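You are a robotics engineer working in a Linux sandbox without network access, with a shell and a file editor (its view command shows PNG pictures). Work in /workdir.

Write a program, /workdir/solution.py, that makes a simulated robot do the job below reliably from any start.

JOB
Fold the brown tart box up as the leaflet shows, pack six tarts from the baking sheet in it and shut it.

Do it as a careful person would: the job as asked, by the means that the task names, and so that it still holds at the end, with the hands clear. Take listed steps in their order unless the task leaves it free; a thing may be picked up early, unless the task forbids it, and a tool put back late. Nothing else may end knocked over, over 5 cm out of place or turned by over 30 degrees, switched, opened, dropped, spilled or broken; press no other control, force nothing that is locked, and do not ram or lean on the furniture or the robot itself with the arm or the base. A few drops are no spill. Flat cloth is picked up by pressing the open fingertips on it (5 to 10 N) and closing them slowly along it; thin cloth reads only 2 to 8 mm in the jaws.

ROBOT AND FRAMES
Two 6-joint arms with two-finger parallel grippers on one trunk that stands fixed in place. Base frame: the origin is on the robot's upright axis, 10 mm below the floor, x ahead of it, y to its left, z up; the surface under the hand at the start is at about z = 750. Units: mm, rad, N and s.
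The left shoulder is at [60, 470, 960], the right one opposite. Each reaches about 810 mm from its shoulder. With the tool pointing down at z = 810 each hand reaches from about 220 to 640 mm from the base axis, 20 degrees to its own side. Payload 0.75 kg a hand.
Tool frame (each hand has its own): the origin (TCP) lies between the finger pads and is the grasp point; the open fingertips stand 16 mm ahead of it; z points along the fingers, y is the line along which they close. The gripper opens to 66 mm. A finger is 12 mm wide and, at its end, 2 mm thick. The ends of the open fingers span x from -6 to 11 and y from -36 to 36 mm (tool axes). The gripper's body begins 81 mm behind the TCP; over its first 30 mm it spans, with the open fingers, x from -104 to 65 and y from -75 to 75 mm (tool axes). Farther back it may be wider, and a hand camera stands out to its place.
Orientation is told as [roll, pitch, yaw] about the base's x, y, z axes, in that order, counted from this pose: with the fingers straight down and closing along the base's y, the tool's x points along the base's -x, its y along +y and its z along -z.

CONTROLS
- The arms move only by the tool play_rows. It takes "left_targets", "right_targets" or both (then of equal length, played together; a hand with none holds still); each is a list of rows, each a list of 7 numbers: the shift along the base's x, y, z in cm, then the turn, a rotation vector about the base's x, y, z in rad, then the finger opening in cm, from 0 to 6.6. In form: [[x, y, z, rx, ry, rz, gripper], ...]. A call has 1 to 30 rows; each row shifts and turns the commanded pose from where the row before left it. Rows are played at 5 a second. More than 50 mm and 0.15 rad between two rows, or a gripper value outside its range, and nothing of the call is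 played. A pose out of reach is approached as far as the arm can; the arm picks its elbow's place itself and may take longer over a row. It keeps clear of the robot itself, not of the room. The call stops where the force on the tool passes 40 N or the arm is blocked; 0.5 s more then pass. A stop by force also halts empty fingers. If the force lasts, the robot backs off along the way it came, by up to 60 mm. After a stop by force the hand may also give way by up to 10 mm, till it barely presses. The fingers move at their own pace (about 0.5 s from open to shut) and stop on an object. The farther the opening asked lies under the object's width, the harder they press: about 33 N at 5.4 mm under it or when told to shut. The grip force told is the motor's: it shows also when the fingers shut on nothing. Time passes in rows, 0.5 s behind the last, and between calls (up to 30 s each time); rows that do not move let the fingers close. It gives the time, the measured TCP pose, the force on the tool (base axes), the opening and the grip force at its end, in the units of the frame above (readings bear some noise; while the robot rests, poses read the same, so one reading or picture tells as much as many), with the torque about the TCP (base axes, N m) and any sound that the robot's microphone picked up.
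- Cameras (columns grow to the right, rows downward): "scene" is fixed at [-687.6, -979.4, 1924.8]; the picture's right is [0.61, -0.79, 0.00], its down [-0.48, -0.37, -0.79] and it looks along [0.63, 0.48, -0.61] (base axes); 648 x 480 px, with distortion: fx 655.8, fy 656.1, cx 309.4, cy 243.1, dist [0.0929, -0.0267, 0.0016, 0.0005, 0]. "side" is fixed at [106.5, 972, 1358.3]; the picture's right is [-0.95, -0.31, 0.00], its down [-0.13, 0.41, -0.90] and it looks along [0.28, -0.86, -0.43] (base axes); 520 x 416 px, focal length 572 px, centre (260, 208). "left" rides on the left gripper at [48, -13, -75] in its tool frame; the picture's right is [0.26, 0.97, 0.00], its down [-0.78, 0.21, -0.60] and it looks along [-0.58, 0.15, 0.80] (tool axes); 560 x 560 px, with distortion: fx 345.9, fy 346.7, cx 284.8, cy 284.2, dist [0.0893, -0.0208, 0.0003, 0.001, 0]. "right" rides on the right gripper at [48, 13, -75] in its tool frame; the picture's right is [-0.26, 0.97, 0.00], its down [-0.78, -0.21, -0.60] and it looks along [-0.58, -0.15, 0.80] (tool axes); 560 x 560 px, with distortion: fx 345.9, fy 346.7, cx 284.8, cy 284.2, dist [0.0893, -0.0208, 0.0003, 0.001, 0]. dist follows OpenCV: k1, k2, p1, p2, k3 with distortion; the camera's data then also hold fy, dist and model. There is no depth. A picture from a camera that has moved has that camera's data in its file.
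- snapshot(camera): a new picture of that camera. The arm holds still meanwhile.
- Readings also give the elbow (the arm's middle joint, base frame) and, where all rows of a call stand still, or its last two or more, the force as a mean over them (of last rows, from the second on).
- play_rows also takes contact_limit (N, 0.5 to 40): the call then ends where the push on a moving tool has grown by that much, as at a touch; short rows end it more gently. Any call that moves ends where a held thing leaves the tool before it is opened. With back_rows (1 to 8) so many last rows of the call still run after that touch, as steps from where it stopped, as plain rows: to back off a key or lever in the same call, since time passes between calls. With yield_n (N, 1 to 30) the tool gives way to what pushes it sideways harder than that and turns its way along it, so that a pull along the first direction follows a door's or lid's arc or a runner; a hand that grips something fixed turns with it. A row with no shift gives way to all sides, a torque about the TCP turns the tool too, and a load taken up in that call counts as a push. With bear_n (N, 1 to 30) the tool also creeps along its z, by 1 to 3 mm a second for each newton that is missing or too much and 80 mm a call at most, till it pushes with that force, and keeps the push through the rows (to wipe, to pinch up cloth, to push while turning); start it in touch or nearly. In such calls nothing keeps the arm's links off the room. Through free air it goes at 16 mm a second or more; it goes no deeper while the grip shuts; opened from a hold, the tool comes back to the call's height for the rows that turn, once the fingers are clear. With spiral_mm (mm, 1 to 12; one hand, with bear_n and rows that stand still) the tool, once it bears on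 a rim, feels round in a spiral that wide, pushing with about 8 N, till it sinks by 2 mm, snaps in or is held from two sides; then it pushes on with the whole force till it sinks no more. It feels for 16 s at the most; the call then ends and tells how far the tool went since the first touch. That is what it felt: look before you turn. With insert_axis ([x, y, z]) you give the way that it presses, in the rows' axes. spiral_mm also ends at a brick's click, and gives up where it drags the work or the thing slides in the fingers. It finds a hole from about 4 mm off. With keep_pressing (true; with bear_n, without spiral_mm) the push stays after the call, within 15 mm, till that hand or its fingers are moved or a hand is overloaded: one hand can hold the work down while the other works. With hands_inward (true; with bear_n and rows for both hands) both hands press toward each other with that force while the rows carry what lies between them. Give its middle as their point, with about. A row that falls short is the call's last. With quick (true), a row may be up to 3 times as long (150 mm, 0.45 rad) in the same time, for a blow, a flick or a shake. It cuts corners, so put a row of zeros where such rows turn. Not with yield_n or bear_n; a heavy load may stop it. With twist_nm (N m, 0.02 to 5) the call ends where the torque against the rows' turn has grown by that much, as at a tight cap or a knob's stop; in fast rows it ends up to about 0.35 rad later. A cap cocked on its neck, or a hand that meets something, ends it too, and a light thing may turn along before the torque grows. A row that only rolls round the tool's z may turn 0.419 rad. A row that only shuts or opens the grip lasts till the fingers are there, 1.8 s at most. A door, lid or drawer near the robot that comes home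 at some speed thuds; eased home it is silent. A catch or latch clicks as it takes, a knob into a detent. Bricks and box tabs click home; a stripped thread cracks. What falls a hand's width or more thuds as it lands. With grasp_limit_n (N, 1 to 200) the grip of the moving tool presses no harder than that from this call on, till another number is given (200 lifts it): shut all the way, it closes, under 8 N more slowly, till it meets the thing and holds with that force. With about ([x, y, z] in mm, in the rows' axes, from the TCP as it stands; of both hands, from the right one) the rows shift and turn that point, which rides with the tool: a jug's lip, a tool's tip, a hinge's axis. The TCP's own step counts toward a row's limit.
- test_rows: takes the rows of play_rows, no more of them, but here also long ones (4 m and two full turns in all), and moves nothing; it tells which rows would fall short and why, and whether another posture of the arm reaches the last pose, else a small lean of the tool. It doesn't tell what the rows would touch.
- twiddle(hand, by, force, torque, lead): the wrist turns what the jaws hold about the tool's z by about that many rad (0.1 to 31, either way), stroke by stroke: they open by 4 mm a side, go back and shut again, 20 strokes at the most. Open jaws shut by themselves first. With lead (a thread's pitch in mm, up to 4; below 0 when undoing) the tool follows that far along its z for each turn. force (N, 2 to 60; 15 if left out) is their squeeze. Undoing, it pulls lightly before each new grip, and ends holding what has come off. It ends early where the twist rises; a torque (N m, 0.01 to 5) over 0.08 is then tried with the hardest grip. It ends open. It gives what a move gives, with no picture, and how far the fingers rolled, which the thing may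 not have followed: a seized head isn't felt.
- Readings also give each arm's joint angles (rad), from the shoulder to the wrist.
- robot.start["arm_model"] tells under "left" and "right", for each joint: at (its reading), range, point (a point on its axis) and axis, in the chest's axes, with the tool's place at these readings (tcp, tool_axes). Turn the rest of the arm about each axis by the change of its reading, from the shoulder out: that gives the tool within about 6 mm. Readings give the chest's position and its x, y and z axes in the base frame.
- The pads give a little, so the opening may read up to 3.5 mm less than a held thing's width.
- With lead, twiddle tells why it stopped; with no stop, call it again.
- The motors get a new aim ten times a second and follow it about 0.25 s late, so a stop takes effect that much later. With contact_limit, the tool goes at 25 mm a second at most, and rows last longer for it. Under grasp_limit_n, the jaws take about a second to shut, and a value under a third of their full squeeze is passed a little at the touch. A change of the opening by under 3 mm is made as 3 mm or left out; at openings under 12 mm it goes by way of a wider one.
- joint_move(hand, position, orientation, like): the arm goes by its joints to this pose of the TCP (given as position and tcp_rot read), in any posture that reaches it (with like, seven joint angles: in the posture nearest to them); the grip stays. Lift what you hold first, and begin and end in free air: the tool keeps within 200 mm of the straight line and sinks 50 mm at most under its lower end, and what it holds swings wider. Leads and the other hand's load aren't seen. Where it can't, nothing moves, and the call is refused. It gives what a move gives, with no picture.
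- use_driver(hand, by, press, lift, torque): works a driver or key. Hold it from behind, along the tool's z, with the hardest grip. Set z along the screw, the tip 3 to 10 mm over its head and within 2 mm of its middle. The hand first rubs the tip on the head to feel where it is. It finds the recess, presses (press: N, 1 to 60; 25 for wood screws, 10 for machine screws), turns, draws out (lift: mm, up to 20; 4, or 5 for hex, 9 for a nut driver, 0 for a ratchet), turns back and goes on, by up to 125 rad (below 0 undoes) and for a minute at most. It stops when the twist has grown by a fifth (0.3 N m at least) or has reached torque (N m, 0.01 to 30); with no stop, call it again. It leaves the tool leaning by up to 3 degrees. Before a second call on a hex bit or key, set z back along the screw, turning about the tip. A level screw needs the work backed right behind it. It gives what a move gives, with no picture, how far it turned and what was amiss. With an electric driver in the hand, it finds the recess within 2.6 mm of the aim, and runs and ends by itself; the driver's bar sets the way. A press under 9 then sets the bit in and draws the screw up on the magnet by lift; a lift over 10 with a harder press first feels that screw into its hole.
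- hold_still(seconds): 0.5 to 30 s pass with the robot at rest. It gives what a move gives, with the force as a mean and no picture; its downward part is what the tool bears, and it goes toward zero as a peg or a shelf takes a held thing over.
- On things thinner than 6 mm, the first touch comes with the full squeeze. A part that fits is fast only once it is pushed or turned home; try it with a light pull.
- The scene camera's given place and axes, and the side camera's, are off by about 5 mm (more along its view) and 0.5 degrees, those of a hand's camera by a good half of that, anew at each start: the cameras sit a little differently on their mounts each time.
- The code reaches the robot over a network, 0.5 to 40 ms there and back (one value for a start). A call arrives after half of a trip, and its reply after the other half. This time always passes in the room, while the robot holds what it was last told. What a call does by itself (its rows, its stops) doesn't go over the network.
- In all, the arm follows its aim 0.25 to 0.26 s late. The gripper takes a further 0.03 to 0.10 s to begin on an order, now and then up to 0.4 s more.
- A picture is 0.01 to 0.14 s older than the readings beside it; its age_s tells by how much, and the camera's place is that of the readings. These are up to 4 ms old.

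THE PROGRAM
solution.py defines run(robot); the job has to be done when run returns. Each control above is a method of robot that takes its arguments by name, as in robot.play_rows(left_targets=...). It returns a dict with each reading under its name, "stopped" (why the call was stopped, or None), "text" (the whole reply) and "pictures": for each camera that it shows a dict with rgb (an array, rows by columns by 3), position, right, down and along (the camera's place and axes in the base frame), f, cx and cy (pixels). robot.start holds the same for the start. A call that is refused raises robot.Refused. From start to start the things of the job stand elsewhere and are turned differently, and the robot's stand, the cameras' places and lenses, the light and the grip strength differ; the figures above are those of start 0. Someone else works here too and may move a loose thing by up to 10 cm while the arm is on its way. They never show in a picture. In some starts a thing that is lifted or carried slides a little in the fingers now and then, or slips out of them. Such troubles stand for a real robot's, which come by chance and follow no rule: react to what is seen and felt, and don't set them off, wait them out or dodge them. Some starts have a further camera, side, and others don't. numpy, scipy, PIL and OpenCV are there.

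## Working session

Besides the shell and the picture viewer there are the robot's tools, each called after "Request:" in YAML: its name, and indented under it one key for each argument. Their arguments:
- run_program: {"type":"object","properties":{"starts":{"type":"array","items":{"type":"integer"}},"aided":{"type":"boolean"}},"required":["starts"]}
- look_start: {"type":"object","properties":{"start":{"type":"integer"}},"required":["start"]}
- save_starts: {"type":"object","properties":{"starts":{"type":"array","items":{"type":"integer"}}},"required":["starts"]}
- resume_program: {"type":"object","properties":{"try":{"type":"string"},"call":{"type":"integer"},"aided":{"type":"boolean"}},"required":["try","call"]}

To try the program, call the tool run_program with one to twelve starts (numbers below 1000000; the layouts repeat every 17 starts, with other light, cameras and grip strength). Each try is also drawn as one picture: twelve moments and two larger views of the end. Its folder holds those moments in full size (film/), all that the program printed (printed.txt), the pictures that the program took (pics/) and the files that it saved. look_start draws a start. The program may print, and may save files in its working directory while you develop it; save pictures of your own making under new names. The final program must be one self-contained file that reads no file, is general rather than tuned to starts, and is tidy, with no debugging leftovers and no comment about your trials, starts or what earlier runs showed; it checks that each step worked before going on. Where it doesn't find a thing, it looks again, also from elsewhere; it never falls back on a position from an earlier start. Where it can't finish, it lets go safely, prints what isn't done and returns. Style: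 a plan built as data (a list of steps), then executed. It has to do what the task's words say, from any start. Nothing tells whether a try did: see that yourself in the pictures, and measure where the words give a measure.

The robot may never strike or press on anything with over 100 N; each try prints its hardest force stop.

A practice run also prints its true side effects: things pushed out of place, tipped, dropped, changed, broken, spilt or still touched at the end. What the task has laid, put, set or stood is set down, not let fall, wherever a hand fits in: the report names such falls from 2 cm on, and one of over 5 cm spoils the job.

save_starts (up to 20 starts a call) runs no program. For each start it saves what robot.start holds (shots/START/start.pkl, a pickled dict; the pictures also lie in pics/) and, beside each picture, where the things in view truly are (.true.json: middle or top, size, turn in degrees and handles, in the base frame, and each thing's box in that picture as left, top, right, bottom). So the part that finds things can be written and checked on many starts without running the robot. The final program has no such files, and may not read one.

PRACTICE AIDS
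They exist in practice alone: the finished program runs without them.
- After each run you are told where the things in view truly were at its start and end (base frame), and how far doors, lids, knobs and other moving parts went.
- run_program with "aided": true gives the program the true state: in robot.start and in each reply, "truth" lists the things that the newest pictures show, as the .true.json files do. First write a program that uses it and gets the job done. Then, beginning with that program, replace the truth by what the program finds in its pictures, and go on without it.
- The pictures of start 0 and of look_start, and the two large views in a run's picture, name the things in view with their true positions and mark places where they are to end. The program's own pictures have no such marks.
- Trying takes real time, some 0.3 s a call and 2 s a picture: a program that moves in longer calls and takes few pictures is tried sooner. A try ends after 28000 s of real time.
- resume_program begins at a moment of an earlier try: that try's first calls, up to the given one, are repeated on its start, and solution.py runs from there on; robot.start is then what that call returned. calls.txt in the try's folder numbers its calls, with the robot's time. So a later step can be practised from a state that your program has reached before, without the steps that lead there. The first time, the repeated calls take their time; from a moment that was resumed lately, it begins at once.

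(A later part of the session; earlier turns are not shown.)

Request:
run_program:
  starts: [2,3,5,7,8,13]
  aided: true

```text
start 2: the program ran to its end; ended at 1524 s after 762 calls; force stops 1, the hardest at 47 N; side effects: none; picture: runs/066_start2/film.png
truly, at the start (base frame, mm): brown tart box middle [328.0, -305.0, 740.0], turned 156.0 degrees; tart middle [569.0, 31.0, 754.0], turned -89.0 degrees; brown tart box inside top [328.0, -306.0, 741.0], turned 156.0 degrees; tart middle [503.0, -11.0, 754.0], turned -52.0 degrees; tart middle [421.0, 117.0, 754.0], turned 160.0 degrees; tart middle [528.0, 95.0, 754.0], turned -163.0 degrees; tart middle [462.0, 53.0, 754.0], turned -126.0 degrees; tart middle [487.0, 159.0, 754.0], turned 123.0 degrees; brown tart box front wall middle [371.0, -206.0, 740.0], turned to -0.0 degrees (shut 90.0, open 0.0); brown tart box wall top middle [383.0, -180.0, 740.0], turned to -0.0 degrees (shut 90.0, open 0.0); brown tart box inner wall middle [394.0, -154.0, 740.0], turned to -0.0 degrees (shut 90.0, open 0.0); brown tart box right front ear middle [250.0, -153.0, 740.0], turned to -0.0 degrees (shut 90.0, open 0.0); brown tart box left front ear middle [492.0, -259.0, 740.0], turned to -0.0 degrees (shut 90.0, open 0.0); brown tart box right side middle [207.0, -252.0, 740.0], turned to 0.0 degrees (shut 90.0, open 0.0); brown tart box left side middle [449.0, -357.0, 740.0], turned to 0.0 degrees (shut 90.0, open 0.0); baking sheet middle [495.0, 74.0, 744.0], turned -147.0 degrees
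truly, at the end (base frame, mm): brown tart box middle [385.0, -415.0, 740.0], turned -175.0 degrees; tart middle [569.0, 31.0, 754.0], turned -89.0 degrees; brown tart box inside top [385.0, -416.0, 741.0], turned -175.0 degrees; tart middle [503.0, -11.0, 754.0], turned -52.0 degrees; tart middle [421.0, 117.0, 754.0], turned 160.0 degrees; tart middle [528.0, 95.0, 754.0], turned -163.0 degrees; tart middle [462.0, 53.0, 754.0], turned -126.0 degrees; tart middle [487.0, 159.0, 754.0], turned 123.0 degrees; brown tart box right side middle [278.0, -424.0, 765.0], turned to 88.8 degrees (shut 90.0, open 0.0); brown tart box right back ear middle [313.0, -504.0, 766.0], turned to 80.8 degrees (shut 90.0, open 0.0); brown tart box right front ear middle [300.0, -341.0, 766.0], turned to 85.7 degrees (shut 90.0, open 0.0); brown tart box back wall middle [394.0, -522.0, 740.0], turned to -0.1 degrees (shut 90.0, open 0.0); brown tart box right lid wing middle [282.0, -637.0, 740.0], turned to 1.2 degrees (shut 90.0, open 0.0); brown tart box left back ear middle [472.0, -489.0, 768.0], turned to 82.8 degrees (shut 90.0, open 0.0); brown tart box lid middle [403.0, -623.0, 740.0], turned to 0.1 degrees (shut 90.0, open 0.0); brown tart box front wall middle [376.0, -308.0, 741.0], turned to 1.7 degrees (shut 90.0, open 0.0)
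truly, parts that move: brown tart box front wall turns from 90 (shut) to 0 (open) degrees: -0 at the start, -34.6 to 84 on the way, 1.7 at the end; brown tart box wall top turns from 90 (shut) to 0 (open) degrees: -0 at the start, -44.4 to 114 on the way, -5 at the end; brown tart box inner wall turns from 90 (shut) to 0 (open) degrees: -0 at the start, -1.4 to 68.5 on the way, 7 at the end; brown tart box right front ear turns from 90 (shut) to 0 (open) degrees: -0 at the start, -66 to 150.1 on the way, 85.7 at the end; brown tart box left front ear turns from 90 (shut) to 0 (open) degrees: -0 at the start, -27.9 to 132.8 on the way, 76.7 at the end; brown tart box right side turns from 90 (shut) to 0 (open) degrees: 0 at the start, 0 to 157.2 on the way, 88.8 at the end; brown tart box left side turns from 90 (shut) to 0 (open) degrees: 0 at the start, 0 to 146.9 on the way, 84.9 at the end; brown tart box back wall turns from 90 (shut) to 0 (open) degrees: -0 at the start, -0.4 to 0.2 on the way, -0.1 at the end

start 3: the program ran to its end; ended at 3098 s after 1800 calls; force stops 0; side effects: butter tart broken; butter tart broken; butter tart broken; tart was let fall 4 cm into its place; picture: runs/066_start3/film.png
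truly, at the start (base frame, mm): brown tart box middle [368.0, -193.0, 733.0], turned 163.0 degrees; tart middle [423.0, 132.0, 746.0], turned -90.0 degrees; brown tart box inside top [367.0, -194.0, 734.0], turned 163.0 degrees; tart middle [500.0, 281.0, 746.0], turned 95.0 degrees; tart middle [424.0, 207.0, 746.0], turned -16.0 degrees; tart middle [500.0, 132.0, 746.0], turned -53.0 degrees; tart middle [500.0, 206.0, 746.0], turned 21.0 degrees; tart middle [424.0, 282.0, 746.0], turned 58.0 degrees; baking sheet middle [462.0, 207.0, 736.0], turned 0.0 degrees; brown tart box front wall middle [399.0, -90.0, 733.0], turned to -0.0 degrees (shut 90.0, open 0.0); brown tart box wall top middle [407.0, -62.0, 733.0], turned to -0.0 degrees (shut 90.0, open 0.0); brown tart box right front ear middle [272.0, -52.0, 733.0], turned to -0.0 degrees (shut 90.0, open 0.0); brown tart box right side middle [241.0, -155.0, 733.0], turned to 0.0 degrees (shut 90.0, open 0.0); brown tart box inner wall middle [415.0, -35.0, 733.0], turned to -0.0 degrees (shut 90.0, open 0.0); brown tart box back wall middle [337.0, -296.0, 733.0], turned to -0.0 degrees (shut 90.0, open 0.0); brown tart box left front ear middle [525.0, -128.0, 733.0], turned to -0.0 degrees (shut 90.0, open 0.0)
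truly, at the end (base frame, mm): brown tart box middle [324.0, -72.0, 733.0], turned -177.0 degrees; tart middle [389.0, -101.0, 745.0], turned -53.0 degrees; brown tart box inside top [324.0, -73.0, 734.0], turned -177.0 degrees; tart middle [265.0, -100.0, 739.0], turned -47.0 degrees; tart middle [265.0, -100.0, 750.0], turned -162.0 degrees; tart middle [265.0, -102.0, 762.0], turned 61.0 degrees; tart middle [349.0, -92.0, 756.0], turned -156.0 degrees; tart middle [320.0, -51.0, 745.0], turned -176.0 degrees; brown tart box inner wall middle [319.0, 44.0, 770.0], turned to 38.8 degrees (shut 90.0, open 0.0); brown tart box lid flap middle [336.0, -340.0, 841.0], turned to 54.9 degrees (shut 90.0, open 0.0); brown tart box left front ear middle [399.0, 17.0, 759.0], turned to 75.7 degrees (shut 90.0, open 0.0); brown tart box wall top middle [319.0, 60.0, 748.0], turned to 77.5 degrees (shut 90.0, open 0.0); brown tart box front wall middle [320.0, 35.0, 738.0], turned to 13.0 degrees (shut 90.0, open 0.0); brown tart box right front ear middle [239.0, 8.0, 763.0], turned to 80.5 degrees (shut 90.0, open 0.0); brown tart box left side middle [431.0, -67.0, 758.0], turned to 89.0 degrees (shut 90.0, open 0.0); brown tart box right side middle [214.0, -76.0, 758.0], turned to 80.6 degrees (shut 90.0, open 0.0)
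truly, parts that move: brown tart box front wall turns from 90 (shut) to 0 (open) degrees: -0 at the start, -3.5 to 91.3 on the way, 13 at the end; brown tart box wall top turns from 90 (shut) to 0 (open) degrees: -0 at the start, -0 to 135.3 on the way, 77.5 at the end; brown tart box right front ear turns from 90 (shut) to 0 (open) degrees: -0 at the start, -16.2 to 151.2 on the way, 80.5 at the end; brown tart box right side turns from 90 (shut) to 0 (open) degrees: 0 at the start, 0 to 142.1 on the way, 80.6 at the end; brown tart box inner wall turns from 90 (shut) to 0 (open) degrees: -0 at the start, -1.1 to 68.8 on the way, 38.8 at the end; brown tart box back wall turns from 90 (shut) to 0 (open) degrees: -0 at the start, -0.9 to 23.7 on the way, 23.4 at the end; brown tart box left front ear turns from 90 (shut) to 0 (open) degrees: -0 at the start, -69.1 to 131.2 on the way, 75.7 at the end; brown tart box right back ear turns from 90 (shut) to 0 (open) degrees: 0 at the start, -16.2 to 163.4 on the way, 94.6 at the end

start 5: the program ran to its end; ended at 2983 s after 1723 calls; force stops 0; side effects: butter tart broken; picture: runs/066_start5/film.png
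truly, at the start (base frame, mm): brown tart box middle [398.0, -130.0, 742.0], turned -178.0 degrees; tart middle [463.0, 313.0, 754.0], turned 78.0 degrees; brown tart box inside top [398.0, -132.0, 743.0], turned -178.0 degrees; tart middle [568.0, 272.0, 754.0], turned 41.0 degrees; tart middle [594.0, 202.0, 754.0], turned -33.0 degrees; tart middle [543.0, 341.0, 754.0], turned 115.0 degrees; tart middle [515.0, 173.0, 754.0], turned -70.0 degrees; tart middle [489.0, 243.0, 754.0], turned 4.0 degrees; brown tart box front wall middle [395.0, -23.0, 742.0], turned to -0.0 degrees (shut 90.0, open 0.0); brown tart box wall top middle [394.0, 6.0, 742.0], turned to -0.0 degrees (shut 90.0, open 0.0); brown tart box inner wall middle [393.0, 34.0, 742.0], turned to -0.0 degrees (shut 90.0, open 0.0); brown tart box right front ear middle [263.0, -27.0, 742.0], turned to -0.0 degrees (shut 90.0, open 0.0); brown tart box right side middle [266.0, -134.0, 742.0], turned to 0.0 degrees (shut 90.0, open 0.0); baking sheet middle [529.0, 257.0, 745.0], turned 20.0 degrees; brown tart box left front ear middle [527.0, -19.0, 742.0], turned to -0.0 degrees (shut 90.0, open 0.0); brown tart box left side middle [530.0, -126.0, 742.0], turned to 0.0 degrees (shut 90.0, open 0.0)
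truly, at the end (base frame, mm): brown tart box middle [363.0, -61.0, 742.0], turned -179.0 degrees; tart middle [424.0, -98.0, 753.0], turned -37.0 degrees; brown tart box inside top [363.0, -63.0, 743.0], turned -179.0 degrees; tart middle [296.0, -89.0, 763.0], turned -160.0 degrees; tart middle [311.0, -119.0, 752.0], turned -34.0 degrees; tart middle [369.0, -105.0, 753.0], turned -18.0 degrees; tart middle [423.0, -39.0, 753.0], turned -5.0 degrees; tart middle [362.0, -38.0, 753.0], turned 89.0 degrees; brown tart box wall top middle [362.0, 17.0, 793.0], turned to 90.8 degrees (shut 90.0, open 0.0); brown tart box front wall middle [361.0, 21.0, 767.0], turned to 89.4 degrees (shut 90.0, open 0.0); brown tart box inner wall middle [362.0, 14.0, 767.0], turned to 88.4 degrees (shut 90.0, open 0.0); brown tart box left front ear middle [438.0, 18.0, 767.0], turned to 89.6 degrees (shut 90.0, open 0.0); brown tart box lid flap middle [366.0, -334.0, 843.0], turned to 57.9 degrees (shut 90.0, open 0.0); brown tart box right front ear middle [284.0, 16.0, 767.0], turned to 89.6 degrees (shut 90.0, open 0.0); brown tart box left side middle [469.0, -60.0, 767.0], turned to 90.6 degrees (shut 90.0, open 0.0); brown tart box right side middle [256.0, -63.0, 767.0], turned to 89.7 degrees (shut 90.0, open 0.0)
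truly, parts that move: brown tart box front wall turns from 90 (shut) to 0 (open) degrees: -0 at the start, -1.1 to 90.5 on the way, 89.4 at the end; brown tart box wall top turns from 90 (shut) to 0 (open) degrees: -0 at the start, -0 to 135.3 on the way, 90.8 at the end; brown tart box inner wall turns from 90 (shut) to 0 (open) degrees: -0 at the start, -0 to 108.3 on the way, 88.4 at the end; brown tart box right front ear turns from 90 (shut) to 0 (open) degrees: -0 at the start, -25.8 to 148.6 on the way, 89.6 at the end; brown tart box right side turns from 90 (shut) to 0 (open) degrees: 0 at the start, 0 to 145.6 on the way, 89.7 at the end; brown tart box left front ear turns from 90 (shut) to 0 (open) degrees: -0 at the start, -52.7 to 135.2 on the way, 89.6 at the end; brown tart box left side turns from 90 (shut) to 0 (open) degrees: 0 at the start, 0 to 153.1 on the way, 90.6 at the end; brown tart box back wall turns from 90 (shut) to 0 (open) degrees: -0 at the start, -0.4 to 24.2 on the way, 23.8 at the end

start 7: the program ran to its end; ended at 1733 s after 892 calls; force stops 0; side effects: none; picture: runs/066_start7/film.png
truly, at the start (base frame, mm): brown tart box middle [359.0, -227.0, 742.0], turned -173.0 degrees; tart middle [471.0, 154.0, 755.0], turned -17.0 degrees; brown tart box inside top [359.0, -229.0, 743.0], turned -173.0 degrees; tart middle [420.0, 87.0, 755.0], turned -91.0 degrees; tart middle [453.0, 274.0, 755.0], turned 20.0 degrees; tart middle [401.0, 207.0, 755.0], turned -54.0 degrees; tart middle [350.0, 140.0, 755.0], turned -128.0 degrees; tart middle [523.0, 220.0, 755.0], turned 57.0 degrees; baking sheet middle [436.0, 180.0, 745.0], turned -38.0 degrees; brown tart box wall top middle [343.0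, -92.0, 742.0], turned to -0.0 degrees (shut 90.0, open 0.0); brown tart box inner wall middle [340.0, -64.0, 742.0], turned to -0.0 degrees (shut 90.0, open 0.0); brown tart box front wall middle [347.0, -121.0, 742.0], turned to -0.0 degrees (shut 90.0, open 0.0); brown tart box left front ear middle [478.0, -105.0, 742.0], turned to -0.0 degrees (shut 90.0, open 0.0); brown tart box right front ear middle [216.0, -136.0, 742.0], turned to -0.0 degrees (shut 90.0, open 0.0); brown tart box left side middle [491.0, -212.0, 742.0], turned to 0.0 degrees (shut 90.0, open 0.0); brown tart box right side middle [228.0, -243.0, 742.0], turned to 0.0 degrees (shut 90.0, open 0.0)
truly, at the end (base frame, mm): brown tart box middle [365.0, -254.0, 742.0], turned -178.0 degrees; tart middle [471.0, 154.0, 755.0], turned -17.0 degrees; brown tart box inside top [365.0, -255.0, 743.0], turned -178.0 degrees; tart middle [420.0, 87.0, 755.0], turned -91.0 degrees; tart middle [453.0, 274.0, 755.0], turned 20.0 degrees; tart middle [401.0, 207.0, 755.0], turned -54.0 degrees; tart middle [350.0, 140.0, 755.0], turned -128.0 degrees; tart middle [523.0, 220.0, 755.0], turned 57.0 degrees; brown tart box left back ear middle [448.0, -334.0, 769.0], turned to 79.7 degrees (shut 90.0, open 0.0); brown tart box right back ear middle [291.0, -339.0, 766.0], turned to 81.9 degrees (shut 90.0, open 0.0); brown tart box back wall middle [369.0, -361.0, 742.0], turned to -0.0 degrees (shut 90.0, open 0.0); brown tart box right side middle [260.0, -258.0, 767.0], turned to 91.7 degrees (shut 90.0, open 0.0); brown tart box inner wall middle [362.0, -164.0, 797.0], turned to 73.9 degrees (shut 90.0, open 0.0); brown tart box left side middle [474.0, -250.0, 767.0], turned to 85.9 degrees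 (shut 90.0, open 0.0); brown tart box lid middle [373.0, -463.0, 742.0], turned to 0.0 degrees (shut 90.0, open 0.0); brown tart box wall top middle [361.0, -141.0, 785.0], turned to 33.7 degrees (shut 90.0, open 0.0)
truly, parts that move: brown tart box wall top turns from 90 (shut) to 0 (open) degrees: -0 at the start, -0 to 59.7 on the way, 33.7 at the end; brown tart box inner wall turns from 90 (shut) to 0 (open) degrees: -0 at the start, -0 to 125.5 on the way, 73.9 at the end; brown tart box front wall turns from 90 (shut) to 0 (open) degrees: -0 at the start, -1.1 to 90.6 on the way, 52.1 at the end; brown tart box left front ear turns from 90 (shut) to 0 (open) degrees: -0 at the start, -28 to 134.4 on the way, 84.2 at the end; brown tart box right front ear turns from 90 (shut) to 0 (open) degrees: -0 at the start, -72.9 to 149.4 on the way, 88.5 at the end; brown tart box left side turns from 90 (shut) to 0 (open) degrees: 0 at the start, 0 to 147 on the way, 85.9 at the end; brown tart box right side turns from 90 (shut) to 0 (open) degrees: 0 at the start, 0 to 160.2 on the way, 91.7 at the end; brown tart box back wall turns from 90 (shut) to 0 (open) degrees: -0 at the start, -0.5 to 0.1 on the way, -0 at the end

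start 8: the program ran to its end; ended at 1604 s after 823 calls; force stops 0; side effects: none; picture: runs/066_start8/film.png
truly, at the start (base frame, mm): brown tart box middle [441.0, -288.0, 742.0], turned -169.0 degrees; tart middle [383.0, 31.0, 755.0], turned 153.0 degrees; brown tart box inside top [441.0, -290.0, 743.0], turned -169.0 degrees; tart middle [462.0, 38.0, 755.0], turned 79.0 degrees; tart middle [535.0, 128.0, 755.0], turned 42.0 degrees; tart middle [376.0, 115.0, 755.0], turned -170.0 degrees; tart middle [542.0, 45.0, 755.0], turned 5.0 degrees; tart middle [455.0, 122.0, 755.0], turned 116.0 degrees; baking sheet middle [459.0, 80.0, 746.0], turned 95.0 degrees; brown tart box inner wall middle [409.0, -127.0, 742.0], turned to -0.0 degrees (shut 90.0, open 0.0); brown tart box right front ear middle [290.0, -208.0, 742.0], turned to -0.0 degrees (shut 90.0, open 0.0); brown tart box wall top middle [414.0, -155.0, 742.0], turned to -0.0 degrees (shut 90.0, open 0.0); brown tart box front wall middle [420.0, -183.0, 742.0], turned to -0.0 degrees (shut 90.0, open 0.0); brown tart box right side middle [311.0, -314.0, 742.0], turned to 0.0 degrees (shut 90.0, open 0.0); brown tart box left front ear middle [550.0, -157.0, 742.0], turned to -0.0 degrees (shut 90.0, open 0.0); brown tart box right back ear middle [332.0, -418.0, 742.0], turned to 0.0 degrees (shut 90.0, open 0.0)
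truly, at the end (base frame, mm): brown tart box middle [395.0, -238.0, 742.0], turned -179.0 degrees; tart middle [383.0, 31.0, 755.0], turned 153.0 degrees; brown tart box inside top [395.0, -240.0, 744.0], turned -179.0 degrees; tart middle [462.0, 38.0, 755.0], turned 79.0 degrees; tart middle [535.0, 128.0, 755.0], turned 42.0 degrees; tart middle [376.0, 115.0, 755.0], turned -170.0 degrees; tart middle [542.0, 45.0, 755.0], turned 5.0 degrees; tart middle [455.0, 122.0, 755.0], turned 116.0 degrees; brown tart box left back ear middle [475.0, -319.0, 768.0], turned to 82.8 degrees (shut 90.0, open 0.0); brown tart box left side middle [503.0, -237.0, 768.0], turned to 88.0 degrees (shut 90.0, open 0.0); brown tart box left lid wing middle [520.0, -449.0, 742.0], turned to 0.1 degrees (shut 90.0, open 0.0); brown tart box back wall middle [397.0, -346.0, 742.0], turned to -0.0 degrees (shut 90.0, open 0.0); brown tart box left front ear middle [473.0, -157.0, 769.0], turned to 85.8 degrees (shut 90.0, open 0.0); tart box leaflet middle [758.0, -393.0, 873.0], turned -89.0 degrees; brown tart box inner wall middle [394.0, -154.0, 794.0], turned to 37.8 degrees (shut 90.0, open 0.0); brown tart box lid middle [398.0, -448.0, 742.0], turned to 0.0 degrees (shut 90.0, open 0.0)
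truly, parts that move: brown tart box inner wall turns from 90 (shut) to 0 (open) degrees: -0 at the start, -1 to 72.3 on the way, 37.8 at the end; brown tart box right front ear turns from 90 (shut) to 0 (open) degrees: -0 at the start, -62.1 to 150.7 on the way, 86.9 at the end; brown tart box wall top turns from 90 (shut) to 0 (open) degrees: -0 at the start, -0 to 149.5 on the way, 76.4 at the end; brown tart box front wall turns from 90 (shut) to 0 (open) degrees: -0 at the start, -2.5 to 90.9 on the way, 52.3 at the end; brown tart box right side turns from 90 (shut) to 0 (open) degrees: 0 at the start, 0 to 156.1 on the way, 89.4 at the end; brown tart box left front ear turns from 90 (shut) to 0 (open) degrees: -0 at the start, -32.9 to 139.3 on the way, 85.8 at the end; brown tart box right back ear turns from 90 (shut) to 0 (open) degrees: 0 at the start, -62.1 to 146 on the way, 82.6 at the end; brown tart box back wall turns from 90 (shut) to 0 (open) degrees: -0 at the start, -0.1 to 0.1 on the way, -0 at the end

start 13: the program ran to its end; ended at 2650 s after 1475 calls; force stops 0; side effects: butter tart broken; butter tart broken; butter tart broken; butter tart was dropped, not set down; tart was let fall 6 cm into its place; tart was let fall 3 cm into its place; picture: runs/066_start13/film.png
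truly, at the start (base frame, mm): brown tart box middle [447.0, -167.0, 733.0], turned 175.0 degrees; tart middle [484.0, 215.0, 745.0], turned 15.0 degrees; brown tart box inside top [447.0, -169.0, 734.0], turned 175.0 degrees; tart middle [492.0, 292.0, 745.0], turned 89.0 degrees; tart middle [477.0, 138.0, 745.0], turned -59.0 degrees; tart middle [406.0, 300.0, 745.0], turned 52.0 degrees; tart middle [391.0, 146.0, 745.0], turned -96.0 degrees; tart middle [398.0, 223.0, 745.0], turned -22.0 degrees; baking sheet middle [441.0, 219.0, 736.0], turned -6.0 degrees; brown tart box right front ear middle [326.0, -48.0, 733.0], turned to -0.0 degrees (shut 90.0, open 0.0); brown tart box right side middle [316.0, -155.0, 733.0], turned to 0.0 degrees (shut 90.0, open 0.0); brown tart box right back ear middle [306.0, -261.0, 733.0], turned to 0.0 degrees (shut 90.0, open 0.0); brown tart box front wall middle [457.0, -61.0, 733.0], turned to -0.0 degrees (shut 90.0, open 0.0); brown tart box wall top middle [460.0, -32.0, 733.0], turned to -0.0 degrees (shut 90.0, open 0.0); brown tart box inner wall middle [463.0, -4.0, 733.0], turned to -0.0 degrees (shut 90.0, open 0.0); brown tart box back wall middle [437.0, -274.0, 733.0], turned to -0.0 degrees (shut 90.0, open 0.0)
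truly, at the end (base frame, mm): brown tart box middle [374.0, -49.0, 733.0], turned 176.0 degrees; tart middle [440.0, -96.0, 742.0], turned -68.0 degrees; brown tart box inside top [374.0, -51.0, 734.0], turned 176.0 degrees; tart middle [400.0, -128.0, 756.0], turned -89.0 degrees; tart middle [450.0, -110.0, 759.0], turned 106.0 degrees; tart middle [426.0, -49.0, 758.0], turned 163.0 degrees; tart middle [312.0, -80.0, 745.0], turned -103.0 degrees; tart middle [422.0, -90.0, 772.0], turned 23.0 degrees; brown tart box wall top middle [379.0, 29.0, 785.0], turned to 79.8 degrees (shut 90.0, open 0.0); brown tart box inner wall middle [379.0, 25.0, 760.0], turned to 99.2 degrees (shut 90.0, open 0.0); brown tart box front wall middle [379.0, 32.0, 759.0], turned to 89.5 degrees (shut 90.0, open 0.0); brown tart box left front ear middle [457.0, 24.0, 759.0], turned to 89.7 degrees (shut 90.0, open 0.0); brown tart box left side middle [481.0, -56.0, 759.0], turned to 88.7 degrees (shut 90.0, open 0.0); brown tart box lid flap middle [356.0, -326.0, 826.0], turned to 55.2 degrees (shut 90.0, open 0.0); brown tart box left back ear middle [447.0, -138.0, 759.0], turned to 79.4 degrees (shut 90.0, open 0.0); brown tart box right front ear middle [302.0, 34.0, 758.0], turned to 89.6 degrees (shut 90.0, open 0.0)
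truly, parts that move: brown tart box right front ear turns from 90 (shut) to 0 (open) degrees: -0 at the start, -78.4 to 149.2 on the way, 89.6 at the end; brown tart box right side turns from 90 (shut) to 0 (open) degrees: 0 at the start, 0 to 162.5 on the way, 90.2 at the end; brown tart box right back ear turns from 90 (shut) to 0 (open) degrees: 0 at the start, -78.8 to 164.1 on the way, 94.7 at the end; brown tart box front wall turns from 90 (shut) to 0 (open) degrees: -0 at the start, -4 to 90.5 on the way, 89.5 at the end; brown tart box wall top turns from 90 (shut) to 0 (open) degrees: -0 at the start, -0 to 93.1 on the way, 79.8 at the end; brown tart box inner wall turns from 90 (shut) to 0 (open) degrees: -0 at the start, -0.2 to 109 on the way, 99.2 at the end; brown tart box back wall turns from 90 (shut) to 0 (open) degrees: -0 at the start, -0.6 to 21.4 on the way, 20.4 at the end; brown tart box right lid wing turns from 90 (shut) to 0 (open) degrees: 0 at the start, -0.1 to 156.4 on the way, 91 at the end
```

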